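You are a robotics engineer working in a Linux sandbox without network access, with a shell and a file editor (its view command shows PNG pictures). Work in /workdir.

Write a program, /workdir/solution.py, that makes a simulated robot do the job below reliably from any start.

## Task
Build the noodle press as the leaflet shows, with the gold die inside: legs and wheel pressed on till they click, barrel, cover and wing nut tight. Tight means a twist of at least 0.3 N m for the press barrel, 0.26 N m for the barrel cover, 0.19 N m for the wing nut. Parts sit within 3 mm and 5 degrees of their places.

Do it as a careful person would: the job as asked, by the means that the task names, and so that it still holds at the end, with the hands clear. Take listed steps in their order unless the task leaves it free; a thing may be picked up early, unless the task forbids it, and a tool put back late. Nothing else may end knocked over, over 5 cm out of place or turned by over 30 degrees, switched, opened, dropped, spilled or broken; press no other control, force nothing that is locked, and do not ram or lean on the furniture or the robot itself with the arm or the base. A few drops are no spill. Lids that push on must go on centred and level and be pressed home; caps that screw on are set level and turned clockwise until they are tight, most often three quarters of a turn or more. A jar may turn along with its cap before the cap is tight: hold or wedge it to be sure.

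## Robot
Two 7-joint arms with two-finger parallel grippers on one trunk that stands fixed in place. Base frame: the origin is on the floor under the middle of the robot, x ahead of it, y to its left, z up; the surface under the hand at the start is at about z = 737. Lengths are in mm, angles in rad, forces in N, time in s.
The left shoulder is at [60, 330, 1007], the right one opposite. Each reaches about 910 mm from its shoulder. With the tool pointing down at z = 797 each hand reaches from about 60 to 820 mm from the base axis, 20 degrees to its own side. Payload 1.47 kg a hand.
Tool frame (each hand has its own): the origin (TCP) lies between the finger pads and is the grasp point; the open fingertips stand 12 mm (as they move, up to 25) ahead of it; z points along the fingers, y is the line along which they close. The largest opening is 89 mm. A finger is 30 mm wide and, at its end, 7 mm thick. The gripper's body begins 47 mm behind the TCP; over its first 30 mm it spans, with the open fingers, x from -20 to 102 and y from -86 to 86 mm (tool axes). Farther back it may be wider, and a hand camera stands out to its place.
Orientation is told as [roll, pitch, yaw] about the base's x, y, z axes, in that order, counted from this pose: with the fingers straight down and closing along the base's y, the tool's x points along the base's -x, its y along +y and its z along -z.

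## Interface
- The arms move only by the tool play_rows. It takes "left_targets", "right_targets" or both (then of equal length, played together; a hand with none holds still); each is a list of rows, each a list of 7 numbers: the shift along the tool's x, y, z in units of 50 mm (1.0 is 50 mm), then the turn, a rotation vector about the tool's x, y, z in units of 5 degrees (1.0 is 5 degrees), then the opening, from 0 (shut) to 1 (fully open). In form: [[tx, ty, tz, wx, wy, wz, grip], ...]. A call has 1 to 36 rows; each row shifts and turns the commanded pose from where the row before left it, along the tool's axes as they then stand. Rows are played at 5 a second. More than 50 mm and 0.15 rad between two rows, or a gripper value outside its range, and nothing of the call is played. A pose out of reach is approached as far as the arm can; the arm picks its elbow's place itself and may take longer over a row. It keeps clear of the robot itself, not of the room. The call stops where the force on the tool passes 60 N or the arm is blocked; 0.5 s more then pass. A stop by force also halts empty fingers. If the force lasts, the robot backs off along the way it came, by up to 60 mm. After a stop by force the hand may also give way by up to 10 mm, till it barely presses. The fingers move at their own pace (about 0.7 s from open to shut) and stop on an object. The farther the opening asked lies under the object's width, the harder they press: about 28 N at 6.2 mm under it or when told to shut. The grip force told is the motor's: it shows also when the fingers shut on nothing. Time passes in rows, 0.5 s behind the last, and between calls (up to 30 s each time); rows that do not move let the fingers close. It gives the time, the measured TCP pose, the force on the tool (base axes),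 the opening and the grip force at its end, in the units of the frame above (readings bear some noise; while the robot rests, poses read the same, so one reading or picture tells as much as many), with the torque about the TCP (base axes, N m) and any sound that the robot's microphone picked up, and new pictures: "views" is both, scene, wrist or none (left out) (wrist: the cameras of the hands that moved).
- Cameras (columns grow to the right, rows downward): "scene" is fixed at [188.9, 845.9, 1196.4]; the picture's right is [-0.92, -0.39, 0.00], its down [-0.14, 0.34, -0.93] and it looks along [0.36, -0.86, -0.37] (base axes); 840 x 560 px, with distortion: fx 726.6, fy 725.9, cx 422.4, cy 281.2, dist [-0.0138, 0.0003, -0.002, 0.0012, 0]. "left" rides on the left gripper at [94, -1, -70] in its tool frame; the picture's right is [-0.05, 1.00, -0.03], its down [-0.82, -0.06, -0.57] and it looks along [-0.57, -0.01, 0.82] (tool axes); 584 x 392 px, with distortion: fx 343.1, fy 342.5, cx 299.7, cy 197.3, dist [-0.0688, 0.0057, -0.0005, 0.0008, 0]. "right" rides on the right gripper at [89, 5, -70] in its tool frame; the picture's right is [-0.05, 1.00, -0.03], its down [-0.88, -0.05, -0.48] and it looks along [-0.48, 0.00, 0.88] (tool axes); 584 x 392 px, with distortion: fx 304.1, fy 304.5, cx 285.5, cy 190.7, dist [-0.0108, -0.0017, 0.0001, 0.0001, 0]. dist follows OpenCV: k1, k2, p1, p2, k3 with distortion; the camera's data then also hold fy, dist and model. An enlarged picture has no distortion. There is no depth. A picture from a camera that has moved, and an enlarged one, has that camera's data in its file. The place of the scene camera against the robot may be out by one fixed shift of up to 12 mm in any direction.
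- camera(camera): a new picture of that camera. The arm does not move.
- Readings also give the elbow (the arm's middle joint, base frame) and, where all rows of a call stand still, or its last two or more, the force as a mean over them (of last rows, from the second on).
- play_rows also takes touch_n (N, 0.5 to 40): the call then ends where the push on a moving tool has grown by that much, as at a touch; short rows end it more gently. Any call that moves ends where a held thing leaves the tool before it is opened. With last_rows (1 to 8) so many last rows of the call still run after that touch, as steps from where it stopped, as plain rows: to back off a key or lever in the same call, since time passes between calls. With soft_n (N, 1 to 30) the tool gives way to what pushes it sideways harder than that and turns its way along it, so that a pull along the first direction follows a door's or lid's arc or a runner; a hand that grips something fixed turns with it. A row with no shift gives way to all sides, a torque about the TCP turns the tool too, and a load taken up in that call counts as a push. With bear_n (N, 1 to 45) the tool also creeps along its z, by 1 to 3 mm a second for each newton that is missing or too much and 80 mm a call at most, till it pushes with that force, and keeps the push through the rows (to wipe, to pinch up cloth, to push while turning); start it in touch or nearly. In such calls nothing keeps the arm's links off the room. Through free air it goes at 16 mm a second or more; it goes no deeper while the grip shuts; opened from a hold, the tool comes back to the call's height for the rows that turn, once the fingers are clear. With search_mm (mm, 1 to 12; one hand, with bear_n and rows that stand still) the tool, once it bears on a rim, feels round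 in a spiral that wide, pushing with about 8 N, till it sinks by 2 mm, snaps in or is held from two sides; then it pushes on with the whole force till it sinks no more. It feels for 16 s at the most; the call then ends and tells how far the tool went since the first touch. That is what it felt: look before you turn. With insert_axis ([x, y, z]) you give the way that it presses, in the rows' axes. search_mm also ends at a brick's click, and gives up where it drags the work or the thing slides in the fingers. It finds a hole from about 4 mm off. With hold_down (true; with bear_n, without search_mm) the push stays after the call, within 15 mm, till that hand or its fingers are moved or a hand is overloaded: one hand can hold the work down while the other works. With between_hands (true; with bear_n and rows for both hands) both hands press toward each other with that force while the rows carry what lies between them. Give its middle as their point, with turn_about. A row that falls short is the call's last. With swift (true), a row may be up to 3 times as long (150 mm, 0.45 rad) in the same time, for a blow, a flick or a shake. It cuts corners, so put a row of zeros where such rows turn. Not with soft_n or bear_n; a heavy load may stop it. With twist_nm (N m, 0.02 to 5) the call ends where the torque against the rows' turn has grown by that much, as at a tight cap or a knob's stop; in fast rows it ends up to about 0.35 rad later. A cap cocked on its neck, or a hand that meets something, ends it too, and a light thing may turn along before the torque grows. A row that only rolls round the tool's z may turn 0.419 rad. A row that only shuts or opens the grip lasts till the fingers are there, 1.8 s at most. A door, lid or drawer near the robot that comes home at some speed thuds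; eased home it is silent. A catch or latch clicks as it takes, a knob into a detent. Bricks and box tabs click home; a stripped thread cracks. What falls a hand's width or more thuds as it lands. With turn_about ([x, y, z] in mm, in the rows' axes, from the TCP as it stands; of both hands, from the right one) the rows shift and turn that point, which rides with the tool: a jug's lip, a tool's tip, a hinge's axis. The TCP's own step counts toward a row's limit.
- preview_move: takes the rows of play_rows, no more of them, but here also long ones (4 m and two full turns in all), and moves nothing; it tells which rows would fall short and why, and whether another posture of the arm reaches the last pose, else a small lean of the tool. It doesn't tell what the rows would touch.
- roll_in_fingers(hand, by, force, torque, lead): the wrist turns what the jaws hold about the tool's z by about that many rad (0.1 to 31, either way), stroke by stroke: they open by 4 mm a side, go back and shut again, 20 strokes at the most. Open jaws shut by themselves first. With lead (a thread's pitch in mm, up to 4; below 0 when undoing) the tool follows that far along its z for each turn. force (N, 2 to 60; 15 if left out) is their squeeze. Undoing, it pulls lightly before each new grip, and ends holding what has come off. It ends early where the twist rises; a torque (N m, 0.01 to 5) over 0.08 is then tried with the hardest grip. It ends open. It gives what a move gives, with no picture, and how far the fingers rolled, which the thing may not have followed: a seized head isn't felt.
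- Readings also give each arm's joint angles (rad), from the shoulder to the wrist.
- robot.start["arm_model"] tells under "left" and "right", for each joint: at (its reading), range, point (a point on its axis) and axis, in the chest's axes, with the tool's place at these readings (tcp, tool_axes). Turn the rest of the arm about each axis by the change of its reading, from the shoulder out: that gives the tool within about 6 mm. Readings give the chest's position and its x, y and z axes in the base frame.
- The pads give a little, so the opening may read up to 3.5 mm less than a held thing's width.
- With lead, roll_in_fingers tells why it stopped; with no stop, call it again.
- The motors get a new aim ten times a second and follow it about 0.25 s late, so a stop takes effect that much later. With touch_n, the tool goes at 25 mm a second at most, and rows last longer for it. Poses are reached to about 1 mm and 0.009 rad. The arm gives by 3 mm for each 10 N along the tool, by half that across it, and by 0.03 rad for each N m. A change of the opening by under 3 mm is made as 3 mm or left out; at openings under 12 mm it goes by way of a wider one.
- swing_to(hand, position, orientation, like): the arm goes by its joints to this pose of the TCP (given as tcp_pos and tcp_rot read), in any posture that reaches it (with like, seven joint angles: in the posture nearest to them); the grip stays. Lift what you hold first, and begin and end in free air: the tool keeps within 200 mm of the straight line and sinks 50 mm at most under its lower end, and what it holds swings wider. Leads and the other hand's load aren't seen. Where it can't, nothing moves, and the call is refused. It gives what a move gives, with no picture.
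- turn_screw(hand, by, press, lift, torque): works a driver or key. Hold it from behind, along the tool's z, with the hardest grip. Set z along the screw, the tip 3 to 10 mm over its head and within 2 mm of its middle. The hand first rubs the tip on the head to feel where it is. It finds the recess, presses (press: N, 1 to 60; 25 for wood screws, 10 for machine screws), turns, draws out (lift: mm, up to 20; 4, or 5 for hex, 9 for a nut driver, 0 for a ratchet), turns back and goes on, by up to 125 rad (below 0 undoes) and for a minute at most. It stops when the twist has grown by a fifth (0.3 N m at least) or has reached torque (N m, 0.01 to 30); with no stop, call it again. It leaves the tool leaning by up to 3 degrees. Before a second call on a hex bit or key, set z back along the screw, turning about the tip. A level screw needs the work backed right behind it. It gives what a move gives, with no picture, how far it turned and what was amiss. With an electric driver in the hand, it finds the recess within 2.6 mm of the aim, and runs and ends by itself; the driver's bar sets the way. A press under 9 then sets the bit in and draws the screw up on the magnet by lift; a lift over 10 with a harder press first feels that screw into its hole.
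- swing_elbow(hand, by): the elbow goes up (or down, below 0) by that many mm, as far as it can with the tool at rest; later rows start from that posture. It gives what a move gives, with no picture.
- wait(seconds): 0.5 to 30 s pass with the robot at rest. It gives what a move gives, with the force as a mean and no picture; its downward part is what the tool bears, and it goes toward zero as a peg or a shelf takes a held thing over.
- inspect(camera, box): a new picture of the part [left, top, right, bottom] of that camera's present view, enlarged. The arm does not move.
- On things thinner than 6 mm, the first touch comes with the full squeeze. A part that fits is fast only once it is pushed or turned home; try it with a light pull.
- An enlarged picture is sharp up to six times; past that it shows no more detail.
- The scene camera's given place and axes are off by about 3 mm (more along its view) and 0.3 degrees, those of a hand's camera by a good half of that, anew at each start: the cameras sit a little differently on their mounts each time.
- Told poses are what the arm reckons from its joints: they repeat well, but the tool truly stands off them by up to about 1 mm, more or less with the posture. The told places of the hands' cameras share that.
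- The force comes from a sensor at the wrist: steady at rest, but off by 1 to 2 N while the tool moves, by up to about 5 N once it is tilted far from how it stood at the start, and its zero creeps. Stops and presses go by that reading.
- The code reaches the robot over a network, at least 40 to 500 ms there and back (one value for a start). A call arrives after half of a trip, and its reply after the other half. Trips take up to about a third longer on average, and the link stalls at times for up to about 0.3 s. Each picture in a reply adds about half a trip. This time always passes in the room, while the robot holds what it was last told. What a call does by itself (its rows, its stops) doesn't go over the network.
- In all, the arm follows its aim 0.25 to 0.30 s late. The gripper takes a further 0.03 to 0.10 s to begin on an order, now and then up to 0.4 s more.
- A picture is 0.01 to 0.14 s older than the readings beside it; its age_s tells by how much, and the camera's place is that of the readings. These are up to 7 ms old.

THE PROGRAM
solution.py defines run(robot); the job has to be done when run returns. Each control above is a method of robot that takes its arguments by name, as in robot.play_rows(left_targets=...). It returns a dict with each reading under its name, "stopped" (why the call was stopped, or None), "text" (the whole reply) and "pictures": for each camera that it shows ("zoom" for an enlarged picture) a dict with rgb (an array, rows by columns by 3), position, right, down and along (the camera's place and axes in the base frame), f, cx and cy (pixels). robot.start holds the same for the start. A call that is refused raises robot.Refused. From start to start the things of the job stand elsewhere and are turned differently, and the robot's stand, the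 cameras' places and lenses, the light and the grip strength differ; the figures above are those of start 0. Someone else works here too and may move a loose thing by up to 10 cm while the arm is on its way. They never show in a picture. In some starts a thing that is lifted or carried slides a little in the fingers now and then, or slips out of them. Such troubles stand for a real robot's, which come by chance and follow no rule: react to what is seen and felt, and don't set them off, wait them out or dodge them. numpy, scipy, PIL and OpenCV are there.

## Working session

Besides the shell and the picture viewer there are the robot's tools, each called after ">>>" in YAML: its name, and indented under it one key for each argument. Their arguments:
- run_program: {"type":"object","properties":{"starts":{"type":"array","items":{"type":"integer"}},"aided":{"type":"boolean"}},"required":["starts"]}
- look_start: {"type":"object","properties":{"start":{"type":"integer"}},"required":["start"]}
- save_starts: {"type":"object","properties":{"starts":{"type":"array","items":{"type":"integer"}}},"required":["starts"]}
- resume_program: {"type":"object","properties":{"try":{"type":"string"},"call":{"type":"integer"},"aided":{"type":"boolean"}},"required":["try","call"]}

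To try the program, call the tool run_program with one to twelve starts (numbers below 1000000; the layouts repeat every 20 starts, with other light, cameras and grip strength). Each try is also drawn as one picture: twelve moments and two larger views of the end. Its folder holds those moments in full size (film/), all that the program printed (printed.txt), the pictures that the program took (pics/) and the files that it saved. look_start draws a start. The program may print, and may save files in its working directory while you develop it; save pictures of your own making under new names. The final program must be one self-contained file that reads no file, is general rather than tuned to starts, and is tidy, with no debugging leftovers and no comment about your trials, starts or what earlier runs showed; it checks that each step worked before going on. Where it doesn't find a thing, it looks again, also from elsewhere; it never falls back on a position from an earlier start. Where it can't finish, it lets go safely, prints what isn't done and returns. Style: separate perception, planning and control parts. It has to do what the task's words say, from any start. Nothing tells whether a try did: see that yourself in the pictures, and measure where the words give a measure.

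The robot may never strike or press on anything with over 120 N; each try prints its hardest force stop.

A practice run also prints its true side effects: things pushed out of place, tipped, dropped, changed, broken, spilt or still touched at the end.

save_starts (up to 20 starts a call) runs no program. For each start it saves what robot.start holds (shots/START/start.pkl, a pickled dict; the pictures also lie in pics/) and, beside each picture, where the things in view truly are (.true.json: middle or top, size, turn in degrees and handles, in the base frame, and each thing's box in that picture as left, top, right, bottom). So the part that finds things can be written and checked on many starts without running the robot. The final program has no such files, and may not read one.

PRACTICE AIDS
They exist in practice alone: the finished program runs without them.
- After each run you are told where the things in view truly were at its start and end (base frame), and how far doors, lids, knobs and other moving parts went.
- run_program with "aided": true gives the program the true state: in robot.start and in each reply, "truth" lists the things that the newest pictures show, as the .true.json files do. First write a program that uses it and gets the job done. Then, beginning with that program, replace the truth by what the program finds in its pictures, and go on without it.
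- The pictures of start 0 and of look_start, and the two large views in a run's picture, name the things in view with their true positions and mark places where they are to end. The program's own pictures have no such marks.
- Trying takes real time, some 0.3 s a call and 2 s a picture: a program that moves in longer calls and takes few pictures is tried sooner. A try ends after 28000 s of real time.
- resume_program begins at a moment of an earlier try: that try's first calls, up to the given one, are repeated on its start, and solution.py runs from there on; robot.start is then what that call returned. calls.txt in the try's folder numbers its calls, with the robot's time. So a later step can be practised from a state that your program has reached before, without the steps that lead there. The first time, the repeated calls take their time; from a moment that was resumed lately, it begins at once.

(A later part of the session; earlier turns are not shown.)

```bash
cd /workdir && cat src/00_head.py src/10_kit.py
```

```text
"""Builds the noodle press with two arms.

The file has five parts: geometry (shapes of the kit), perception (fitting those shapes to edges in
the hand cameras' pictures), planning (reach, clearance and grasps), control (guarded arm moves) and
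the job (the leaflet's steps, each one checked). Lengths are in mm, angles in rad, forces in N.
"""
import contextlib
import itertools
from dataclasses import dataclass, field, replace
from functools import cached_property

import cv2
import numpy as np
from scipy import ndimage
from scipy.spatial import cKDTree
from scipy.spatial.transform import Rotation

# ======================================================================================
# Geometry
# ======================================================================================

X, Y, Z = np.eye(3)
DEG = np.pi / 180
DOWN = np.diag([-1.0, 1.0, -1.0])
HANDS = ("left", "right")
OTHER = {"left": "right", "right": "left"}
SIDE = {"left": 1, "right": -1}
norm = np.linalg.norm


def unit(v):
    return v / (norm(v, axis=-1, keepdims=True) + 1e-12)


def wrap(angle, period=2 * np.pi):
    return (angle + period / 2) % period - period / 2


def heading(v):
    return np.arctan2(v[1], v[0])


def level(angle):
    """The level unit vector with this heading."""
    return np.array([np.cos(angle), np.sin(angle), 0.0])


def angle_between(a, b):
    return np.arctan2(norm(np.cross(a, b)), a @ b)


def turn(vector):
    return cv2.Rodrigues(np.asarray(vector, float))[0]


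def turn_vector(matrix):
    return Rotation.from_matrix(matrix).as_rotvec()


def turn_onto(a, b):
    """The smallest turn that takes direction a to direction b."""
    return turn(unit(np.cross(a, b)) * angle_between(a, b))


def square_grid(reach, step):
    line = np.arange(-round(reach / step), round(reach / step) + 1) * step
    return np.stack(np.meshgrid(line, line), -1).reshape(-1, 2)


@dataclass(frozen=True, eq=False)
class Pose:
    p: np.ndarray = field(default_factory=lambda: np.zeros(3))
    R: np.ndarray = field(default_factory=lambda: np.eye(3))

    def __call__(self, points):
        return np.asarray(points) @ self.R.T + self.p

    def __matmul__(self, other):
        return Pose(self(other.p), self.R @ other.R)

    @property
    def axis(self):
        return self.R[:, 2]

    def inverse(self):
        return Pose(-self.p @ self.R, self.R.T)

    def local(self, points):
        return (np.asarray(points) - self.p) @ self.R

    def shifted(self, by):
        return Pose(self.p + by, self.R)

    def backed(self, by):
        return self.shifted(-by * self.axis)

    def turned(self, matrix, about):
        return Pose(about + matrix @ (self.p - about), matrix @ self.R)


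class Lathe:
    """A solid of revolution about z, given by its closed (radius, height) profile."""

    def __init__(self, profile, at=(0, 0), faint=()):
        self.profile = np.array(profile, float)
        self.at = np.array([*at, 0.0])
        self.rims = [tuple(c) for i, c in enumerate(self.profile) if c[0] > 0 and i not in faint]
        self.r, self.h = self.profile.T
        self.dr, self.dh = (np.roll(self.profile, -1, 0) - self.profile).T

    def creases(self, step):
        for r, h in self.rims:
            a = np.linspace(0, 2 * np.pi, max(16, int(2 * np.pi * r / step)), endpoint=False) + r + h
            yield self.at + np.c_[r * np.cos(a), r * np.sin(a), h + 0 * a], np.c_[-np.sin(a), np.cos(a), 0 * a]

    def skin(self, step):
        section = [(r + t * dr, h + t * dh) for r, h, dr, dh in zip(self.r, self.h, self.dr, self.dh)
                   for t in np.arange(0, 1, step / max(step, np.hypot(dr, dh)))]
        return np.vstack([points for points, _ in Lathe(section, self.at[:2]).creases(step)])

    def outlines(self, eye, step):
        eye = eye - self.at
        for r, h, dr, dh in zip(self.r, self.h, self.dr, self.dh):
            if abs(dh) < 4 or r <= 0:
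                continue
            c = (r + dr * (eye[2] - h) / dh) / (np.hypot(*eye[:2]) + 1e-9)
            count = max(2, int(abs(dh) / step))
            for side in (-1, 1) if abs(c) < 0.95 else ():
                out = level(heading(eye) + side * np.arccos(c))
                run = dr * out + dh * Z
                yield (self.at + r * out + h * Z + np.outer((np.arange(count) + 0.5) / count, run),
                       np.tile(unit(run), (count, 1)))

    def blocks(self, points, rays):
        """Which of the rays from these points run into the solid."""
        o = points - self.at
        dh = np.where(np.abs(self.dh) < 1e-3, 1e-3, self.dh)
        slope = self.dr / dh
        rise = o[:, 2:] - self.h
        r0, r1 = self.r + slope * rise, slope * rays[:, 2:]
        a = (rays[:, :2] ** 2).sum(1)[:, None] - r1 ** 2
        b = (o * rays)[:, :2].sum(1)[:, None] - r0 * r1
        square = b * b - a * ((o[:, :2] ** 2).sum(1)[:, None] - r0 ** 2)
        hit = np.zeros(len(o), bool)
        for sign in (-1, 1):
            t = (sign * np.sqrt(np.abs(square)) - b) / (a + 1e-12)
            along = (rise + t * rays[:, 2:]) / dh
            hit |= ((square > 0) & (t > 0.2) & (along >= 0) & (along <= 1)).any(1)
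        return hit


class Slab:
    """A convex anticlockwise outline with round holes, drawn out from low to high along a frame's z."""

    def __init__(self, outline, low, high, holes=(), frame=Pose()):
        self.outline, self.low, self.high = np.array(outline, float), low, high
        self.holes, self.frame = holes, frame
        self.sides = np.roll(self.outline, -1, 0) - self.outline

    def creases(self, step):
        for h in (self.low, self.high):
            for corner, side in zip(self.outline, self.sides):
                count = max(1, int(norm(side) / step))
                flat = corner + np.outer((np.arange(count) + 0.5) / count, side)
                yield (self.frame(np.c_[flat, np.full(count, h)]),
                       np.tile(self.frame.R[:, :2] @ unit(side), (count, 1)))
            for x, y, r in self.holes:
                for points, tangents in Lathe([(r, h)], (x, y)).creases(step / 3):
                    yield self.frame(points), tangents @ self.frame.R.T

    def outlines(self, eye, step):
        return ()

    def covers(self, flat):
        inward = unit(self.sides[:, ::-1] * [-1, 1])
        inside = (flat @ inward.T > (self.outline * inward).sum(1)).all(1)
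        for x, y, r in self.holes:
            inside &= norm(flat - (x, y), axis=1) > r
        return inside

    def skin(self, step):
        flat = square_grid(np.abs(self.outline).max(), step)
        flat = flat[self.covers(flat)]
        top = self.frame(np.c_[flat, np.full(len(flat), self.high)])
        return np.vstack([top, *(points for points, _ in self.creases(step))])

    def blocks(self, points, rays):
        o, d = self.frame.local(points), rays @ self.frame.R
        hit = np.zeros(len(o), bool)
        for h in np.linspace(self.low, self.high, 4):
            t = (h - o[:, 2]) / (d[:, 2] + 1e-12)
            hit |= (t > 0.2) & self.covers(o[:, :2] + t[:, None] * d[:, :2])
        return hit


class Strokes:
    """Straight edges with no body behind them."""

    def __init__(self, ends):
        self.ends = np.array(ends, float)

    def creases(self, step):
        for a, b in self.ends:
            points = np.linspace(a, b, int(norm(b - a) / step) + 1)
            yield points, np.tile(unit(b - a), (len(points), 1))

    def skin(self, step):
        return self.ends[:, 0]

    def outlines(self, eye, step):
        return ()

    def blocks(self, points, rays):
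        return np.zeros(len(points), bool)


def rounded_box(x0, x1, y0, y1, radius):
    centres = [(x1 - radius, y1 - radius), (x0 + radius, y1 - radius),
               (x0 + radius, y0 + radius), (x1 - radius, y0 + radius)]
    return [np.array(c) + radius * level((k + i / 4) * np.pi / 2)[:2] for k, c in enumerate(centres) for i in range(5)]


class Shape:
    """A part's solids in kit units, standing on z = 0.

    It looks the same after each period of spin (0: round); lying is its tilt when it rests on its side.
    """

    def __init__(self, name, solids, step, period=0.0, lying=None):
        self.name, self.solids, self.step, self.period, self.lying = name, solids, step, period, lying
        self.creases = [c for solid in solids for c in solid.creases(step)]
        self.corners = np.vstack([points for points, _ in self.creases])
        self.skin = np.vstack([solid.skin(4) for solid in solids])
        self.radius = norm(self.corners[:, :2], axis=1).max()
        self.height = self.corners[:, 2].max()
        self.middle = np.round((self.corners.min(0) + self.corners.max(0)) / 2 * (1, 1, 10)) / (1, 1, 10)
        self.extent = norm(self.corners - self.middle, axis=1).max()


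@dataclass(frozen=True, eq=False)
class Thing:
    """A shape at a pose; scale is the kit's mm per unit, and score tells how well pictures bear it out."""
    shape: Shape
    pose: Pose
    scale: float
    score: float = 0.0

    def point(self, local):
        return self.pose(np.asarray(local, float) * self.scale)

    def at(self, pose):
        return replace(self, pose=pose)

    def shifted(self, by):
        return self.at(self.pose.shifted(by))

    def upright(self):
        return self.at(self.pose.turned(turn_onto(self.pose.axis, Z), self.middle))

    @cached_property
    def middle(self):
        return self.point(self.shape.middle)

    @cached_property
    def corners(self):
        return self.point(self.shape.corners)

    @property
    def extent(self):
        return self.shape.extent * np.max(self.scale)

    @property
    def tilt(self):
        return angle_between(self.pose.axis, Z)

    def hides(self, points, eye):
        """Which points this thing hides from the eye."""
        rays = unit(eye - points)
        toward = self.middle - points
        near = (toward * toward).sum(1) - (toward * rays).sum(1) ** 2 < (self.extent + 1) ** 2
        hidden = np.zeros(len(points), bool)
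        if near.any():
            o, d = self.pose.local(points[near]) / self.scale, unit(rays[near] @ self.pose.R / self.scale)
            hidden[near] = np.any([solid.blocks(o, d) for solid in self.shape.solids], 0)
        return hidden

    def edges(self, eye, others=(), most=2000):
        """Points and tangents of the edges that show from the eye, in kit units."""
        local_eye = self.pose.local(eye) / self.scale
        lines = self.shape.creases + [o for s in self.shape.solids for o in s.outlines(local_eye, self.shape.step)]
        points, tangents = (np.vstack(column) for column in zip(*lines))
        thin = max(1, len(points) // most)
        points, tangents = points[::thin], tangents[::thin]
        for thing in (self, *others):
            shown = ~thing.hides(self.point(points), eye)
            points, tangents = points[shown], tangents[shown]
        return points, tangents




EDGEWISE = Pose(R=np.c_[X, Z, -Y])
CORNERS = [(40, 40), (-40, 40), (40, -40), (-40, -40)]
POCKETS = [(79.7, 29.9), (79.7, -29.9)]
BOARD = np.array([(-323, -157, -20.2), (340, 98.6, -11.7)])
BASE_BLOCK = np.array([(-63.75, -57.85, -11), (105.3, 57.85, 0)])


def spun(angle):
    return Pose(R=turn(Z * angle))


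def tube(inner, outer, low, high, at=(0, 0)):
    return Lathe([(inner, low), (outer, low), (outer, high), (inner, high)], at)


BASE = Shape("base", [Slab(rounded_box(*BASE_BLOCK.T[:2].ravel(), 10), -11, 0, [(*c, 5.1) for c in CORNERS]),
                      tube(22.7, 24.5, 0, 3.5), *[tube(19.7, 22.6, 0, 2.9, at) for at in POCKETS]], 3, 2 * np.pi)
DIE = Shape("die", [Lathe([(0, 0), (18.3, 0), (19, 0.7), (19, 9.2), (18.3, 10), (0, 10)])], 1.5)
BOWL = Shape("bowl", [Lathe([(0, 0), (21.4, 0), (21.4, 4.2), (31.5, 19.9), (31.5, 28.8), (30.8, 29.5), (29.2, 29.5),
                             (28.9, 28.9), (28.9, 19.45), (19.1, 4.6), (0, 4.6)])], 2)
LEG = Shape("leg", [Lathe([(0, 0), (3.55, 0), (4.55, 1), (4.55, 8.9), (6.55, 8.9), (6.55, 58.5), (2.95, 58.5),
                           (2.95, 65.7), (1.9, 66.9), (0, 66.9)])], 1, lying=90 * DEG)
PLATE = Shape("plate", [Slab(rounded_box(-49.85, 49.85, -49.85, 49.85, 8.3), 0, 4.5,
                             [(*c, 3.7) for c in CORNERS] + [(0, 0, 16.6)]),
                        Lathe([(16.6, 4.5), (24.2, 4.5), (24.2, 16.2), (23.7, 17), (20.4, 17), (19.6, 16.2),
                               (19.6, 13.2), (16.6, 13.2)])], 2.5, np.pi / 2)
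RING = Shape("ring", [Lathe([(19.5, 0), (23.7, 0), (23.7, 6.2), (20.4, 6.2), (19.5, 5.3)])], 1.5)
BARREL = Shape("barrel", [Lathe([(25, 0), (27.4, 0), (27.4, 18.85), (26.95, 19.95), (21.25, 19.95), (21.25, 72.3),
                                 (20.55, 73), (18.6, 73), (17.7, 72.1), (17.7, 17), (25, 17)])], 2, lying=96.6 * DEG)
PISTON = Shape("piston", [Lathe([(0, 0), (17, 0), (17, 11), (16.4, 11.65), (5.3, 11.65), (5.3, 74.9), (3.3, 74.9),
                                 (3.3, 106.9), (2.55, 107.9), (0, 107.9)])], 1.2, lying=98 * DEG)
COVER = Shape("cover", [Lathe([(21.6, 0), (24.6, 0), (24.6, 12.7), (24, 13.4), (10.05, 13.4), (10.05, 21.25),
                               (9.45, 21.85), (6.1, 21.85), (5.6, 21.25), (5.6, 10), (21.6, 10)])], 1.5)
WHEEL = Shape("wheel", [Lathe([(30.4, 0.45), (33, 0.45), (34.9, 2.65), (34.9, 6.8), (33, 9), (30.4, 9), (28.3, 6.8),
                               (28.3, 2.65)]),
                        Lathe([(3.7, 0), (11.6, 0), (11.6, 17.3), (10.9, 18.2), (4.8, 18.2), (3.7, 17)]),
                        *[Slab(rounded_box(11.6, 28.3, -2.85, 2.85, 0)[::5], 1.95, 7.1, frame=spun(k * np.pi / 2))
                          for k in range(4)]], 2, np.pi / 2)
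RIM_HEIGHT = 4.7
WASHER = Shape("washer", [Lathe([(3.67, 0), (9.92, 0), (9.92, 2.3), (9.62, 2.6), (4.17, 2.6), (3.67, 2.1)])], 0.8)
WING = [(6.5, 2.75), (12.1, 5.95), (15.3, 12.55), (13.8, 17.3), (9.2, 16.6), (5.45, 8.25)]
NUT = Shape("nut", [tube(4.1, 6.6, 0, 8.5), *[Slab(WING, -1.63, 1.63, frame=spun(a * DEG) @ EDGEWISE)
                                              for a in (90, -90)]], 0.8, np.pi, lying=90 * DEG)
TIPPED = 118.5 * DEG
STANDS = Shape("stands", [Slab(rounded_box(-243, -73, -128, -105, 0)[::5], -11.7, 0.1),
                          *[Slab(rounded_box(x - 4, x + 4, -21, 62, 0)[::5], -11.7, -1.6) for x in (-191, -133)],
                          *[tube(0, 12.5, -11.7, -5, (x, -116.4)) for x in (125, 187.5, 250)],
                          *[tube(0, r, -11.7, top, (x, -41.5)) for x in (154.5, 208.4) for r, top in ((6.6, -5), (3, 1))],
                          tube(0, 19.5, -11.7, -5, (-278.8, -41.5))], 3)

FULL_OPENING = 88.8
FINGER = Shape("finger", [Slab(rounded_box(-15.5, 15.5, -0.3, 7.5, 0)[::5], -15, 0),
                          Slab(rounded_box(-15.5, 15.5, -70, 0, 0)[::5], -7.5, 0.3, frame=EDGEWISE),
                          Slab(rounded_box(-14, 14, -70, -14, 0)[::5], -11, -7.5, frame=EDGEWISE),
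                          Slab(rounded_box(-17, 17, -70, -37, 0)[::5], -32, -11, frame=EDGEWISE)], 10)
FINGER_OUTLINE = np.array([[(-16, 0.33, -33), (-16, 0.33, -5)], [(-11.7, 0.33, -0.05), (10.4, 0.33, -0.05)],
                           [(13.45, 3.1, 0.03), (13.45, 6.4, 0.03)], [(14.45, 7.38, -3.5), (14.45, 7.38, -11.5)],
                           [(11.8, 10.36, -17.5), (11.8, 10.43, -33)]])


def fingertip(opening):
    """How far the fingertips stand ahead of the TCP; they swing on 55 mm links."""
    return np.sqrt(55 ** 2 - (opening / 2 - 8.935) ** 2) - 30.04


@dataclass(frozen=True)
class Grip:
    """Where a shape is taken: at a radius, between two heights.

    Only soft parts aren't gripped with all force. Fingertips that come within graze mm of the ground go right down.
    """
    radius: float
    low: float
    high: float
    squeeze: float = FULL_OPENING
    graze: float = 3.0


GRIPS = {DIE: Grip(19, 0.7, 9.2), BOWL: Grip(31.5, 19.9, 28.8), LEG: Grip(6.55, 25, 58.5), PLATE: Grip(24.2, 6, 16.2),
         RING: Grip(23.7, 0, 6.2, squeeze=2.3), BARREL: Grip(21.25, 26, 72), PISTON: Grip(5.3, 50, 74.9),
         COVER: Grip(24.6, 0, 12.7), WHEEL: Grip(11.6, 8, 17.3), WASHER: Grip(10, 0, 2.3),
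         NUT: Grip(15.5, 10, 15.5, graze=6)}


@dataclass(frozen=True)
class Step:
    """One part's place in the press.

    The seat is given in the kit units of the first part named in on; a second one there gives the axis. The part
    first meets the press entry units above the seat, and may be let go slack mm above it. Hue bounds its colour
    against the board, as (channel of colour(), sign, limit). A part with a thread goes travel units below the seat
    until it is tight by twist N m; brace names the part that would turn along with it.
    """
    name: str
    shape: Shape
    on: tuple
    seat: tuple
    entry: float
    slack: float
    hue: tuple = ()
    clicks: bool = False
    twist: float = 0.0
    travel: float = 0.0
    brace: str = None


GOLDEN, GREY = ((1, -1, -0.25),), ((1, 1, 0.22),)
STEPS = {step.name: step for step in (
    Step("black die", DIE, ("base",), (*POCKETS[0], 0), 2.9, 1.8, (*GREY, (2, -1, -0.4))),
    Step("white die", DIE, ("base",), (*POCKETS[1], 0), 2.9, 1.8, (*GREY, (2, 1, 0.3))),
    Step("bowl", BOWL, ("base",), (0, 0, 0), 3.5, 1.8),
    *(Step(f"leg {k + 1}", LEG, ("base",), (*at, -8.9), 8.9, 4.5, clicks=True) for k, at in enumerate(CORNERS)),
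    Step("collar plate", PLATE, ("base",), (0, 0, 49.8), 8.4, 2.2, ((0, 1, 0.25),)),
    Step("gold die", DIE, ("collar plate",), (0, 0, 13.2), 3.8, 1.8, GOLDEN),
    Step("sealing ring", RING, ("collar plate", "gold die"), (0, 0, 17), 6.2, 2.2, ((0, -1, -0.35),)),
    Step("barrel", BARREL, ("collar plate",), (0, 0, 13.5), 9.7, 2.5, twist=0.3, travel=6.5),
    Step("piston", PISTON, ("barrel",), (0, 0, 17), 56, 8),
    Step("cover", COVER, ("barrel", "piston"), (0, 0, 69.6), 55.4, 2.5, GOLDEN, twist=0.26, travel=6.5),
    Step("wheel", WHEEL, ("cover", "piston"), (0, 0, 28.5), 33.3, 7, ((2, -1, -0.5),), clicks=True),
    Step("washer", WASHER, ("wheel",), (0, 0, 18.2), 14.8, 6, GREY),
    Step("wing nut", NUT, ("wheel",), (0, 0, 26.2), 7.1, 4, GOLDEN, twist=0.19, travel=5.4, brace="wheel"))}
```

```bash
cd /workdir && cat src/30_plan.py
```

```text
# ======================================================================================
# Planning
# ======================================================================================

BLOCKED = 30.0
ROOM = 10.0
STANDOFF = 55.0
HOVER = 35.0
SPINS = np.arange(24) * 15 * DEG


def stacked(poses):
    return np.array([pose.p for pose in poses]), np.array([pose.R for pose in poses])


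class Kinematics:
    """An arm's joint angles, with the elbow up, for poses of its tool."""

    def __init__(self, model, chest):
        self.rest = np.array(model["at"])
        self.points, self.axes = chest(model["point"]), unit(np.array(model["axis"]) @ chest.R.T)
        self.tool = chest @ Pose(np.array(model["tcp"]), np.array(model["tool_axes"]).T)
        self.shoulder, self.roll_sign = self.points[0], np.sign(self.axes[6] @ self.tool.axis)

    def forward(self, joints):
        """The tool's places and axes, and how fast each joint shifts (in 300 mm) and turns it."""
        R, p, hinges = np.tile(np.eye(3), (len(joints), 1, 1)), np.zeros((len(joints), 3)), []
        for axis, point, angles in zip(self.axes, self.points, (joints - self.rest).T):
            hinges.append((R @ axis, p + R @ point))
            R = R @ Rotation.from_rotvec(np.outer(angles, axis)).as_matrix()
            p = hinges[-1][1] - R @ point
        places = p + R @ self.tool.p
        rates = np.stack([np.c_[np.cross(axis, places - point) / 300, axis] for axis, point in hinges], -1)
        return places, R @ self.tool.R, rates

    def solve(self, poses):
        """Joint angles for the poses, and a cost that grows as they near the arm's limits."""
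        places, axes = stacked(poses)
        joints = np.tile([0, 0.2, 0, 1.5, 0, 1.3, 0], (len(poses), 1))
        joints[:, 0] = heading((places - 250 * axes[:, :, 2] - self.shoulder).T) * self.axes[0][2]
        for _ in range(16):
            reached, R, rates = self.forward(joints)
            rates[:, :, 2] = 0
            miss = np.c_[(places - reached) / 300, np.cross(R[:, :, 2], axes[:, :, 2])]
            across = rates.transpose(0, 2, 1)
            change = (across @ np.linalg.solve(rates @ across + 1e-3 * np.eye(6), miss[..., None]))[..., 0]
            joints += change / np.maximum(1, np.abs(change).max(1, keepdims=True) / 0.4)
            joints[:, 3] = np.maximum(joints[:, 3], 0.5)
        roll = np.arctan2((R[:, :, 1] * axes[:, :, 0]).sum(1), (R[:, :, 0] * axes[:, :, 0]).sum(1))
        joints[:, 6] = wrap(joints[:, 6] + self.roll_sign * roll)
        elbow, forearm, wrist, roll = joints.T[3:]
        nearness = np.c_[0.65 - elbow, elbow - 2.8, 0.35 - wrist, wrist - 2.5, np.abs(roll) - 2.85] / 0.16
        strain = 4 * np.exp(np.minimum(nearness, 5)).sum(1) + 0.3 * forearm ** 2 + 0.05 * roll ** 2
        return joints, strain + 3000 * norm(miss, axis=1)

    def strain(self, poses):
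        return self.solve(poses)[1]

    def strain_along(self, poses, way):
        return np.maximum(self.strain(poses), self.strain([pose.shifted(way) for pose in poses]))

    def sweep(self, start, joints, end):
        """Poses in a straight line from start to end, turning the way round that the wrist can."""
        swing = turn_vector(turn_onto(start.axis, end.axis))
        likely = self.roll_sign * (self.solve([end])[0][0, 6] - joints[6])
        roll = likely + wrap(heading((turn(swing) @ start.R).T @ end.R[:, 0]) - likely)
        count = int(max(norm(end.p - start.p) / 36, np.hypot(norm(swing), roll) / 0.138)) + 1
        return [Pose(start.p + t * (end.p - start.p), turn(t * swing) @ start.R @ turn(t * roll * Z))
                for t in np.linspace(0, 1, count + 1)]

    def within_reach(self, pose):
        """The pose, drawn toward the shoulder as far as needed."""
        poses = [pose.shifted(k * level(heading(self.shoulder - pose.p))) for k in range(0, 300, 10)]
        return poses[int(np.argmax(self.solve(poses)[0][:, 3] > 0.85))]


class Hull:
    """Boxes round the gripper and its load, mirrored in y, each with the clearance that it should have."""

    def __init__(self, opening, width, load=None):
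        y, tip = opening / 2, fingertip(width)
        boxes = [(-12, 12, y, y + 7.5, tip - 15, tip, 1.2), (-15.5, 15.5, y, y + 7.5, tip - 15, tip - 3, 1.2),
                 (-15.5, 15.5, y + 2, y + 12, tip - 37, tip - 15, 1.8), (-18, 18, y + 8, y + 38, -80, tip - 37, 3),
                 (-22, 22, -50, 50, -80, -42, 3), (-40, 40, -65, 65, -150, -75, 6), (-65, 0, -25, 25, -128, -88, 6),
                 (0, 110, -22, 22, -135, -85, 6), (68, 110, -22, 22, -100, -58, 6), (-55, 55, -55, 55, -300, -150, 10)]
        if load is not None:
            low, high = load.corners.min(0), load.corners.max(0)
            boxes.append((low[0], high[0], -high[1], high[1], low[2], high[2], 3))
        boxes = np.array(boxes, np.float32)
        self.low, self.high, self.clearance = boxes[:, 0:6:2], boxes[:, 1:6:2], boxes[:, 6]
        shares = np.array(list(itertools.product((0, 0.5, 1), (0, 1), (0, 0.5, 1))))
        points = self.low[:, None] + shares * (self.high - self.low)[:, None]
        self.points = np.concatenate([points, points * (1, -1, 1)], 1).astype(np.float32)


def outside(points, low, high):
    """How far points lie outside a box."""
    beyond = np.maximum(low - points, points - high)
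    return np.maximum(np.maximum(beyond[..., 0], beyond[..., 1]), beyond[..., 2])


class Space:
    """What a gripper has to keep clear of: points on things, and blocks given as (pose, low corner, high corner)."""

    def __init__(self, things, blocks=(), near=None):
        self.blocks = blocks
        points = np.vstack([thing.point(thing.shape.skin) for thing in things])
        kept = np.arange(len(points)) % 5 == 0
        if near is not None:
            distance = norm(points - near, axis=1)
            kept = (distance < 80) | kept & (distance < 350)
        self.points = np.vstack([1e4 * Z, points[kept]]).astype(np.float32)

    def gaps(self, poses, hull):
        """For each pose, the gap round each of the hull's boxes."""
        places, axes = (a.astype(np.float32) for a in stacked(poses))
        local = (self.points - places[:, None]) @ axes
        local[..., 1] = np.abs(local[..., 1])
        close = outside(local, hull.low.min(0), hull.high.max(0)) < 32
        close[:, 0] = True
        firsts = np.cumsum(close.sum(1)) - close.sum(1)
        gaps = np.minimum.reduceat(outside(local[close][:, None], hull.low, hull.high), firsts)
        corners = hull.points.reshape(-1, 3) @ axes.transpose(0, 2, 1) + places[:, None]
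        for pose, low, high in self.blocks:
            gaps = np.minimum(gaps, outside(pose.local(corners), low, high).reshape(*gaps.shape, -1).min(2))
        return gaps

    def crowding(self, poses, hull):
        return 6 * np.exp(np.minimum(-self.gaps(poses, hull) / hull.clearance, 5)).sum(1)


@dataclass(frozen=True, eq=False)
class Grasp:
    """A hand's pose on a thing of some width, and either the pose to carry it to or the arc to turn it by."""
    cost: float = BLOCKED
    hand: str = None
    width: float = 0.0
    pick: Pose = None
    place: Pose = None
    arc: float = 0.0

    @property
    def opening(self):
        return min(FULL_OPENING, self.width + ROOM)


def grip_width(thing):
    return 2 * GRIPS[thing.shape].radius * thing.scale


def needs_tipping(thing):
    """Whether it is the nut on its side: one wing then lies too flat on the ground for a finger."""
    return thing.shape is NUT and abs(thing.tilt - NUT.lying) < 0.25


def tipped(nut):
    """The nut as it lies once both its wings are pressed down."""
    R = turn(heading(nut.pose.axis) * Z) @ turn(TIPPED * Y)
    return nut.at(nut.pose.turned(R @ nut.pose.R.T, nut.middle - 6 * Z))


def holds(thing, lean):
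    """Costs and tool poses, in a thing's frame, of ways to hold it with the fingers leaning off its axis."""
    grip, width = GRIPS[thing.shape], grip_width(thing)
    tip, R = fingertip(width), turn(Y * lean) @ DOWN
    line = np.outer(np.linspace(grip.low, grip.high, 61) * thing.scale, Z)
    length = np.ptp(line[:, 2])
    across = np.sin(lean) ** 2
    least = 1.5 + 2.5 * across * (thing.shape is not NUT)
    costs, poses = [], []
    for spot, aside, bite in itertools.product(line[[30, 45] if length > 20 else [30]], (0, -8, 8),
                                               least + np.array([-1, 0.5, 2, 4, 7.5, 12.5, 18.5])):
        pose = Pose(spot - R @ (aside, 0, tip - bite), R)
        x, _, z = pose.local(line).T
        overlap = length * np.mean((np.abs(x) < 14) & (z < tip - least) & (z > tip - 36))
        if overlap > 0.5:
            shallow = across * max(0.0, 6 + 0.2 * width - bite)
            costs.append(20 / overlap - 20 / min(length, 34) + abs(aside) / 8 + norm(spot - line[30]) / 25 + shallow / 4)
            poses.append(pose)
    itself = Space([thing.at(Pose())], near=line[30])
    costs = costs + itself.crowding(poses, Hull(width + ROOM, width))
    return sorted(zip(costs, poses), key=lambda hold: hold[0])


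def pinches(thing):
    """Grasps that pinch a thing from straight above, however it lies; skew, shallow and lopsided ones cost more."""
    points = np.vstack([thing.corners, thing.point(thing.shape.skin)])
    low, high = points[:, 2].min(), points[:, 2].max()
    for yaw, share, aside in itertools.product(SPINS + heading(thing.pose.axis), (0.06, 0.3, 0.6), (0, -0.6, 0.6)):
        spot = thing.middle + aside * thing.extent * level(yaw)
        tips = Pose(np.r_[spot[:2], max(low + share * (high - low), high - 45)], turn(yaw * Z) @ DOWN)
        local = tips.local(points)
        local = local[(np.abs(local[:, 0]) < 14) & (local[:, 2] < -1)]
        width = np.ptp(local[:, 1]) if len(local) else 0
        if 4 < width < FULL_OPENING - 4:
            a, b = (local[side * local[:, 1] > (side * local[:, 1]).max() - 1].mean(0) for side in (1, -1))
            cost = 20 * angle_between(a - b, Y) + 50 / max(a[2], b[2]) ** 2 + 5 * abs(aside)
            yield Grasp(cost, None, width, tips @ Pose(np.array([0, (a + b)[1] / 2, -fingertip(width)])))


def righting(thing):
    """The turn, as far as a hand can lean, that brings a thing to the nearest tilt at which it rests."""
    tilt = min((0, thing.shape.lying or 0, TIPPED * (thing.shape is NUT)), key=lambda rest: abs(rest - thing.tilt))
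    return turn(unit(np.cross(Z, thing.pose.axis)) * np.clip(tilt - thing.tilt, -0.7, 0.7))


def lined_up(tool, held, seat):
    """The tool's pose at which the thing that it holds sits in the seat."""
    R = turn_onto(held.pose.axis, Z)
    if held.shape is PLATE:
        R = turn(Z * wrap(heading(seat.pose.R[:, 0]) - heading(R @ held.pose.R[:, 0]), PLATE.period)) @ R
    return tool.turned(R, held.pose.p).shifted(seat.pose.p - held.pose.p)


def slant_cost(poses):
    return 3.5 * np.arccos(np.clip(-stacked(poses)[1][:, 2, 2], -1, 1))


def repeat_cost(pick, failed):
    return sum(4.0 for old in failed if norm(turn_vector(old.R.T @ pick.R)) < 0.3 and norm(old.p - pick.p) < 12)


class Planner:
    """Chooses poses and ways that the arms can reach and that keep clear of the scene."""
    LEANS = np.outer([0, 8, 16, 24, 32, 50, 60, 70, 80, 90, 100, 110, 118], (DEG, -DEG)).ravel()[1:]

    def __init__(self, readings):
        chest = Pose(np.array(readings["chest position"]), np.array(readings["chest axes"]).T)
        self.arms = {hand: Kinematics(readings["arm_model"][hand], chest) for hand in HANDS}
        self.scene = None

    def space(self, without=None, near=None):
        """The scene with table, board and base; the leaflet leans behind the board, and the room is unknown beyond."""
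        base, far = self.scene.base, 3000
        low, high = BOARD * base.scale
        leaflet = base.pose @ Pose(np.array([0, high[1] + 30, low[2]]), turn(-28 * DEG * X))
        blocks = [(base.pose, -far, np.array([far, far, low[2]])),
                  *((base.pose, *(block * base.scale - (far * Z, 0 * Z))) for block in (BOARD, BASE_BLOCK)),
                  (leaflet, np.array([-270, 0, -50]), np.array([320, 150, 300])),
                  (base.pose, np.array([high[0] + 200, -far, -far]), far)]
        return Space([*self.scene.others(without), replace(base, shape=STANDS)], blocks, near)

    def nearest_hand(self, point):
        return min(HANDS, key=lambda hand: norm(point - self.arms[hand].shoulder))

    def parking(self, hand):
        return Pose(self.arms[hand].shoulder + (250, 100 * SIDE[hand], 80), turn(Z * np.pi) @ DOWN)

    def station(self, hand, mount, centre, from_behind):
        """A high pose from which the hand's camera sees its half of the board round the centre pose."""
        yaw, depth = (np.pi, 120) if from_behind else (25 * DEG * SIDE[hand], -230)
        R = centre.R @ turn(Z * (np.pi / 2 + yaw)) @ turn(Y * 17 * DEG) @ DOWN
        return self.arms[hand].within_reach(Pose(centre((-200 * SIDE[hand], depth, 370)) - R @ mount.p, R))

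    def viewpoint(self, hand, mount, joints, name, thing, distance, earlier):
        """A pose from which the hand's camera sees the thing freely, and from another side than the earlier eyes."""
        arm, others = self.arms[hand], self.scene.others(name)
        outward = np.cross(-Z, level(heading(thing.middle - arm.shoulder)))
        poses, costs = [], []
        for yaw, lean, extra in itertools.product(SPINS, (0, 0.25, 0.5), (0, 60)):
            R = turn(lean * outward) @ turn(yaw * Z) @ DOWN
            poses.append(Pose(thing.middle - R @ (mount.p + (distance + extra) * np.array([-0.5, 0, 0.866])), R))
            costs.append(3 * lean + extra / 50)
        solved, strain = arm.solve(poses)
        costs += strain + 0.4 * np.abs(solved[:, 6] - joints[6])
        costs += 3 * self.space(near=thing.middle).crowding([p.backed(-20) for p in poses], Hull(FULL_OPENING, 0))
        points = thing.corners[::len(thing.corners) // 40]
        best = (np.inf, None)
        for k in np.argsort(costs):
            if costs[k] > best[0]:
                break
            eye = poses[k](mount.p)
            alike = sum(max(0.0, 0.65 - angle_between(eye - thing.middle, old - thing.middle)) for old in earlier)
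            hidden = np.mean(np.any([other.hides(points, eye) for other in others], 0)) if others else 0
            best = min(best, (costs[k] + 15 * alike + 10 * hidden, k))
        return poses[best[1]]

    def route(self, hand, start, joints, end, hull):
        """Poses from start to end that rise over whatever is in the way."""
        poses, space = self.arms[hand].sweep(start, joints, end), self.space()
        heights = np.array([pose.p[2] for pose in poses])
        lifts = np.arange(0, 340, 12)
        for k, pose in enumerate(poses):
            tight = space.gaps([pose.shifted((lift - 8) * Z) for lift in lifts], hull).min(1) < 18
            heights[k] += 0 if tight.all() else lifts[np.argmin(tight)]
        heights = ndimage.maximum_filter1d(np.where(heights > stacked(poses)[0][:, 2], heights, 0), 3)
        heights = np.maximum(heights, stacked(poses)[0][:, 2])
        heights = np.minimum(np.maximum.accumulate(heights), np.maximum.accumulate(heights[::-1])[::-1])
        return [*(pose.shifted((z - pose.p[2]) * Z) for pose, z in zip(poses, heights)), end]

    def transfer(self, step, failed):
        """The best grasp by which one hand can take a part and set it into its seat, unlike those that failed."""
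        thing, seat = self.scene.things[step.name], self.scene.seat(step)
        width = grip_width(thing)
        hull = Hull(min(FULL_OPENING, width + ROOM), width)
        here, there = self.space(step.name, thing.middle), self.space(step.name, seat.middle)
        seat = seat.shifted(0.6 * step.slack * Z)
        rise = (step.entry * thing.scale + HOVER) * Z
        best = Grasp()
        for lean, (from_spins, to_spins) in itertools.product(self.LEANS, self.spin_sets(thing)):
            frames = [thing.pose @ spun(a) for a in from_spins]
            frames = [frame for frame in frames if (frame.R @ turn(Y * lean))[2, 2] > np.cos(50 * DEG)]
            if not frames or 3.5 * abs(lean) > best.cost:
                continue
            goals = [seat.pose @ spun(a) for a in to_spins]
            options = holds(thing, lean)
            picks, places = ([frame @ options[0][1] for frame in group] for group in (frames, goals))
            blind = 4.0 * (lean < -0.8)
            reach = {hand: (arm.strain_along(picks, 70 * Z) + 1.3 * slant_cost(picks),
                            arm.strain_along(places, rise) + slant_cost(places) + blind)
                     for hand, arm in self.arms.items()}
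            least = min(a.min() + b.min() for a, b in reach.values())
            for cost, hold in options:
                if cost + least > best.cost:
                    break
                picks, places = ([frame @ hold for frame in group] for group in (frames, goals))
                taking = here.crowding(picks, hull) + here.crowding([p.backed(30) for p in picks], hull)
                taking += [repeat_cost(pick, failed) for pick in picks]
                if cost + least + taking.min() > best.cost:
                    continue
                setting = there.crowding(places, hull)
                for hand, (a, b) in reach.items():
                    i, j = np.argmin(a + taking), np.argmin(b + setting)
                    total = cost + a[i] + taking[i] + b[j] + setting[j]
                    if total < best.cost:
                        best = Grasp(total, hand, width, picks[i], places[j].shifted(-0.6 * step.slack * Z))
        return best

    @staticmethod
    def spin_sets(thing):
        """Spins of the hand about a thing's axis where it lies, each set with those that go with it at its seat."""
        if thing.shape is PLATE:
            return [(SPINS[k::6], SPINS[k::6]) for k in (0, 2, 3, 4)]
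        if thing.shape is NUT:
            return [] if needs_tipping(thing) else [(SPINS[::12], SPINS)]
        return [(SPINS + heading(thing.pose.R[2]), SPINS)]

    def relay(self, name, failed):
        """The best pinch by which a hand can lay an awkward part down where there is room, within both arms' reach."""
        thing, base = self.scene.things[name], self.scene.base
        here, around = self.space(name, thing.middle), self.space(name)
        spots = base.point([(x, y, BOARD[1, 2]) for x in range(-240, 280, 20) for y in range(-100, 60, 20)])
        offsets = around.points - spots[:, None]
        room = (norm(offsets[..., :2], axis=2) - np.clip(offsets[..., 2] - 10, 0, 100)).min(1)
        crowd = np.exp((thing.extent + 25 - room) / 12)
        afar = np.max([norm(spots - arm.shoulder, axis=1) for arm in self.arms.values()], 0) / 200
        laid = thing.at(thing.pose.turned(righting(thing), thing.middle))
        laid = laid.shifted(spots[np.argmin(crowd + afar)] - np.r_[laid.middle[:2], laid.corners[:, 2].min()])
        grasps = [replace(grasp, place=laid.pose @ thing.pose.inverse() @ grasp.pick) for grasp in pinches(thing)]
        costs = [grasp.cost + here.crowding([grasp.pick, grasp.pick.backed(30)], Hull(grasp.opening, grasp.width)).sum()
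                 + repeat_cost(grasp.pick, failed) for grasp in grasps]
        best = Grasp()
        for hand, arm in self.arms.items() if grasps else ():
            total = costs + arm.strain([g.pick for g in grasps]) + arm.strain([g.place for g in grasps])
            if total.min() < best.cost:
                best = replace(grasps[np.argmin(total)], cost=total.min(), hand=hand)
        return best

    def stroke(self, name, hands):
        """The grasp from above by which a part can best be turned clockwise."""
        thing = self.scene.things[name].upright()
        width = grip_width(thing)
        hull, space = Hull(width + ROOM, width), self.space(name, thing.middle)
        best = Grasp()
        for lean, hand in itertools.product(np.array([0, 6, 11, 16]) * DEG, hands):
            if 25 * lean > best.cost:
                break
            hold = min(holds(thing, lean), key=lambda h: h[0] + space.crowding([thing.pose @ h[1]], hull)[0])[1]
            if thing.shape is NUT:
                starts = [thing.pose @ spun(a) @ hold @ spun(a + b) for a in SPINS[::2] for b in (0, np.pi)]
            else:
                starts = [thing.pose @ spun(a) @ hold for a in SPINS]
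            poses = [start.turned(turn(-a * Z), thing.pose.p) for start in starts for a in SPINS]
            joints, strain = self.arms[hand].solve(poses)
            strain = np.where(np.abs(joints[:, 6]) < 2.8, strain, np.inf).reshape(len(starts), -1)
            costs = np.maximum.accumulate(strain, 1) + 12 / (SPINS + 1e-3) + 25 * lean
            i, j = np.unravel_index(np.argmin(costs), costs.shape)
            if costs[i, j] < best.cost:
                best = Grasp(costs[i, j], hand, width, starts[i], arc=SPINS[j])
        return best

    def brace(self, name, hand):
        """The grasp across the wheel's rim, from the hand's own side and with its camera down, out of the other's way."""
        wheel, arm = self.scene.things[name], self.arms[hand]
        width, rim = 2 * wheel.shape.radius * wheel.scale, wheel.point(RIM_HEIGHT * Z)
        poses = [Pose(rim, turn(yaw * Z) @ turn(-lean * DEG * Y) @ DOWN).backed(fingertip(width) - 8)
                 for yaw in SPINS for lean in (75, 82, 90)]
        toward_other = level(heading(self.arms[OTHER[hand]].shoulder - rim))
        costs = np.maximum(arm.strain(poses), arm.strain([pose.backed(STANDOFF + 10) for pose in poses]))
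        costs += self.space(name, rim).crowding(poses, Hull(FULL_OPENING, width))
        costs += np.exp(-3 * stacked(poses)[1][:, :, 2] @ toward_other)
        return Grasp(costs.min(), hand, width, poses[np.argmin(costs)]) if costs.min() < BLOCKED else Grasp()

    def team(self, step):
        """The grasp that turns a part, and the other hand's that braces what would turn along, if anything does."""
        if not step.brace:
            return self.stroke(step.name, HANDS), None
        pairs = [(self.stroke(step.name, [hand]), self.brace(step.brace, OTHER[hand])) for hand in HANDS]
        return min(pairs, key=lambda pair: pair[0].cost + pair[1].cost)

    def over(self, point, opening, yaws=SPINS, leans=(0, 0.1, 0.2)):
        """A hand and its pose with the fingertips, at this opening, on a point."""
        hull, space, options = Hull(opening, opening), self.space(near=point), []
        for hand, arm in self.arms.items():
            outward = np.cross(-Z, level(heading(point - arm.shoulder)))
            poses = [Pose(point, turn(lean * outward) @ turn(yaw * Z) @ DOWN).backed(fingertip(opening))
                     for yaw in yaws for lean in leans]
            costs = arm.strain(poses) + 8 * slant_cost(poses) + space.crowding([p.backed(4) for p in poses], hull)
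            options.append(Grasp(costs.min(), hand, opening, poses[np.argmin(costs)]))
        return min(options, key=lambda grasp: grasp.cost)

    def tipping(self, nut):
        """A pose with the fingers' edges on the ends of the lying nut's wings, and the way its raised wing goes down."""
        _, wing, axis = nut.pose.R.T
        grasp = self.over(nut.point(13 * Z) + 15 * axis + 3 * Z, 22, SPINS[::12] + heading(axis), leans=[0])
        return grasp, 0.55 * level(heading(axis + 1.5 * wing[2] * wing)) - Z
```

```bash
cd /workdir && cat src/40_control.py
```

```text
# ======================================================================================
# Control
# ======================================================================================

class Setback(Exception):
    """Something didn't go as planned; the step may be tried again."""


class Link:
    """The robot, with its newest readings and a count of the clicks that it has heard."""

    def __init__(self, robot):
        self.robot, self.readings, self.clicks = robot, dict(robot.start), 0

    def call(self, control, **arguments):
        try:
            reply = getattr(self.robot, control)(**arguments)
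        except self.robot.Refused as refusal:
            raise Setback(f"the robot refused: {refusal}") from refusal
        self.readings.update(reply)
        self.clicks += any(sound in str(reply.get("heard")) for sound in ("snap", "click"))
        return reply


class Arm:
    """One arm with its gripper and camera. Its load is the thing that it carries, in the tool's frame."""
    MOST_ROWS = 36
    GIVE = np.array([0.2, 0.2, 0.45])
    FREE_TWIST = 0.11

    def __init__(self, link, hand):
        self.link, self.hand = link, hand
        self.asked, self.gripping, self.load = FULL_OPENING, False, None
        self.zero_force, self.zero_torque = np.zeros((2, 3))
        self.camera = HandCamera(link.robot.start["pictures"][hand], self.tool)

    def read(self, name):
        return np.array(self.link.readings[f"{self.hand}_{name}"], float)

    @property
    def tool(self):
        return Pose(self.read("tcp_pos"), Rotation.from_euler("xyz", self.read("tcp_rot")).as_matrix() @ DOWN)

    @property
    def joints(self):
        return self.read("joint angles")

    @property
    def opening(self):
        return float(self.read("grip_width"))

    @property
    def force(self):
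        return self.read("contact_force") - self.zero_force

    @property
    def held(self):
        return self.load.at(self.tool @ self.load.pose)

    def hold(self, thing):
        self.load = thing.at(self.tool.inverse() @ thing.pose)

    def tare(self):
        self.zero_force, self.zero_torque = self.read("contact_force"), self.read("wrist_torque")

    def twist(self, centre):
        """The torque on the tool, in N m, anticlockwise round the upright through centre."""
        return (self.read("wrist_torque") - self.zero_torque + np.cross(self.tool.p - centre, self.force) / 1000)[2]

    def picture(self, box):
        picture = self.link.call("inspect", camera=self.hand, box=box)["pictures"]["zoom"]
        return self.camera.view(picture, self.tool, self.opening)

    def look(self, points, margin):
        """An enlarged view of the points."""
        around = np.vstack([points + margin * way for way in (X, -X, Y, -Y, Z, -Z)])
        return self.picture(self.camera.box(self.tool, around))

    def scan(self, count):
        return [self.picture(box) for box in self.camera.tiles(count)]

    def rows(self, poses, stride, roll):
        """Rows that lead through the poses, by stride mm and roll rad at most."""
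        rows = []
        for here, there in zip([self.tool, *poses], poses):
            shift, twist = here.local(there.p), turn_vector(here.R.T @ there.R)
            count = int(np.ceil(max(norm(shift) / stride, norm(twist) / roll) - 1e-4))
            rows += [[*(shift @ turn(twist * k / count) / (50 * count)), *(twist / (5 * DEG * count))]
                     for k in range(count)]
        return rows

    def play(self, poses, stride=45.0, roll=0.145, rest=0, **guards):
        """Goes through the poses and stands still for some rows; tells why it was stopped, if it was."""
        rows = self.rows(poses, stride, roll) + [[0] * 6] * rest
        rows = [[*map(float, row), self.asked / FULL_OPENING] for row in rows]
        for first in range(0, len(rows), self.MOST_ROWS):
            targets = {f"{self.hand}_targets": rows[first:first + self.MOST_ROWS]}
            stopped = self.link.call("play_rows", **targets, **guards)["stopped"]
            if self.load and (self.opening < 2.5 or "left the tool" in str(stopped)):
                raise Setback("it slipped out of the fingers")
            if stopped:
                return stopped
        return None

    def move(self, poses, **manner):
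        stopped = self.play(poses, **manner)
        if stopped:
            raise Setback(f"the {self.hand} arm was stopped: {stopped}")

    def swing(self, pose, joints):
        orientation = Rotation.from_matrix(pose.R @ DOWN).as_euler("xyz")
        self.link.call("swing_to", hand=self.hand, position=pose.p.tolist(), orientation=orientation.tolist(),
                       like=np.clip(joints, -3, 3).tolist())

    def settle(self, pose, point):
        """Goes to the pose, and makes up for friction in the joints at a point given in the tool's frame."""
        self.move([pose], stride=8, rest=1)
        for _ in range(3):
            miss = pose(point) - self.tool(point)
            if norm(miss[:2]) > 0.3:
                self.move([self.tool.shifted(miss)], rest=1)

    def push(self, way, force, stride=1.5):
        """Goes along the way until it meets that force; tells whether it did."""
        return bool(self.play([self.tool.shifted(way)], stride, touch_n=force))

    def feel_for_hole(self, reach):
        self.play([], rest=8, bear_n=6, search_mm=reach, insert_axis=(-Z @ self.tool.R).tolist())

    def lean_toward(self, force):
        """One step that brings the force on the tool near to this one."""
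        self.play([self.tool @ Pose(self.GIVE * ((self.force - force) @ self.tool.R))], stride=3)

    def relax(self):
        """Gives way to what pushes on the tool."""
        for _ in range(5):
            if norm(self.force) > 4:
                self.lean_toward(0)

    def press(self, force, depth):
        """Pushes straight down ever harder, until there is a click, that force is met or the tool is that deep."""
        clicks, top = self.link.clicks, self.tool.p[2]
        for _ in range(12):
            if self.link.clicks == clicks and self.force[2] < force and top - self.tool.p[2] < depth:
                self.lean_toward(min(self.force[2] + 9, force + 4) * Z)
        self.relax()

    def set_opening(self, opening):
        self.asked = float(np.clip(opening, 0, FULL_OPENING))
        self.play([], rest=1)

    def grip(self, width, squeeze):
        self.tare()
        self.gripping = True
        self.set_opening(width - squeeze)
        if not -4.5 < self.opening - width < 2.5:
            self.set_opening(max(width, self.opening) + ROOM)
            self.gripping = False
            self.withdraw()
            raise Setback("the fingers missed it")

    def release(self):
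        self.relax()
        self.gripping, self.load = False, None
        self.set_opening(self.opening + ROOM + 1)

    def withdraw(self):
        self.move([self.tool.backed(STANDOFF + 10)], stride=14, rest=2)

    def circling(self, centre, arc):
        return [self.tool.turned(turn(-a * Z), centre) for a in np.linspace(0, arc, int(abs(arc) / 0.11) + 2)[1:]]

    def screw(self, centre, arc, torque):
        """Turns what the fingers hold clockwise round the upright through centre; tells whether it came tight.

        Once the thread no longer runs freely, it goes in small steps. It is tight at its hard stop, where the twist
        rises well over the torque that is asked for or, having passed that, falls again as the pads slip.
        """
        start, peak = self.joints[6], 0.0
        for _ in range(100):
            left = arc - abs(self.joints[6] - start)
            if left < 0.15:
                break
            if self.twist(centre) < self.FREE_TWIST:
                if not self.play(self.circling(centre, left), bear_n=4, twist_nm=self.FREE_TWIST):
                    break
            self.move(self.circling(centre, 0.12 * torque), rest=1)
            peak = max(peak, self.twist(centre))
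            if peak > 1.9 * torque or peak > max(1.15 * torque, 2 * self.twist(centre)):
                return True
        return False


class Hands:
    """Both arms, led along the planner's ways. While one works, the other waits at its side or holds on."""

    def __init__(self, link, planner):
        self.planner = planner
        self.arms = {hand: Arm(link, hand) for hand in HANDS}

    def follow(self, arm, pose, rest=0):
        opening = arm.opening if arm.load else max(arm.opening, arm.asked)
        way = self.planner.route(arm.hand, arm.tool, arm.joints, pose, Hull(opening, arm.opening, arm.load))
        arm.move(way, stride=30 if arm.load else 48, rest=rest)

    def raise_to(self, arm, pose):
        """Brings the arm to a pose high over the work, with its elbow up."""
        if self.planner.scene and arm.tool.p[2] < self.planner.scene.base.pose.p[2] + 260:
            self.follow(arm, pose)
        joints = self.planner.arms[arm.hand].solve([pose])[0][0]
        if norm(arm.tool.p - pose.p) > 10 or np.abs(joints - arm.joints).max() > 0.35:
            arm.swing(pose, joints)

    def park(self, hand):
        self.raise_to(self.arms[hand], self.planner.parking(hand))

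    def use(self, hand):
        if not self.arms[OTHER[hand]].gripping:
            self.park(OTHER[hand])
        return self.arms[hand]

    def travel(self, hand, pose):
        """Brings a hand to the pose and to rest."""
        arm = self.use(hand)
        self.follow(arm, pose, rest=2)
        return arm
```

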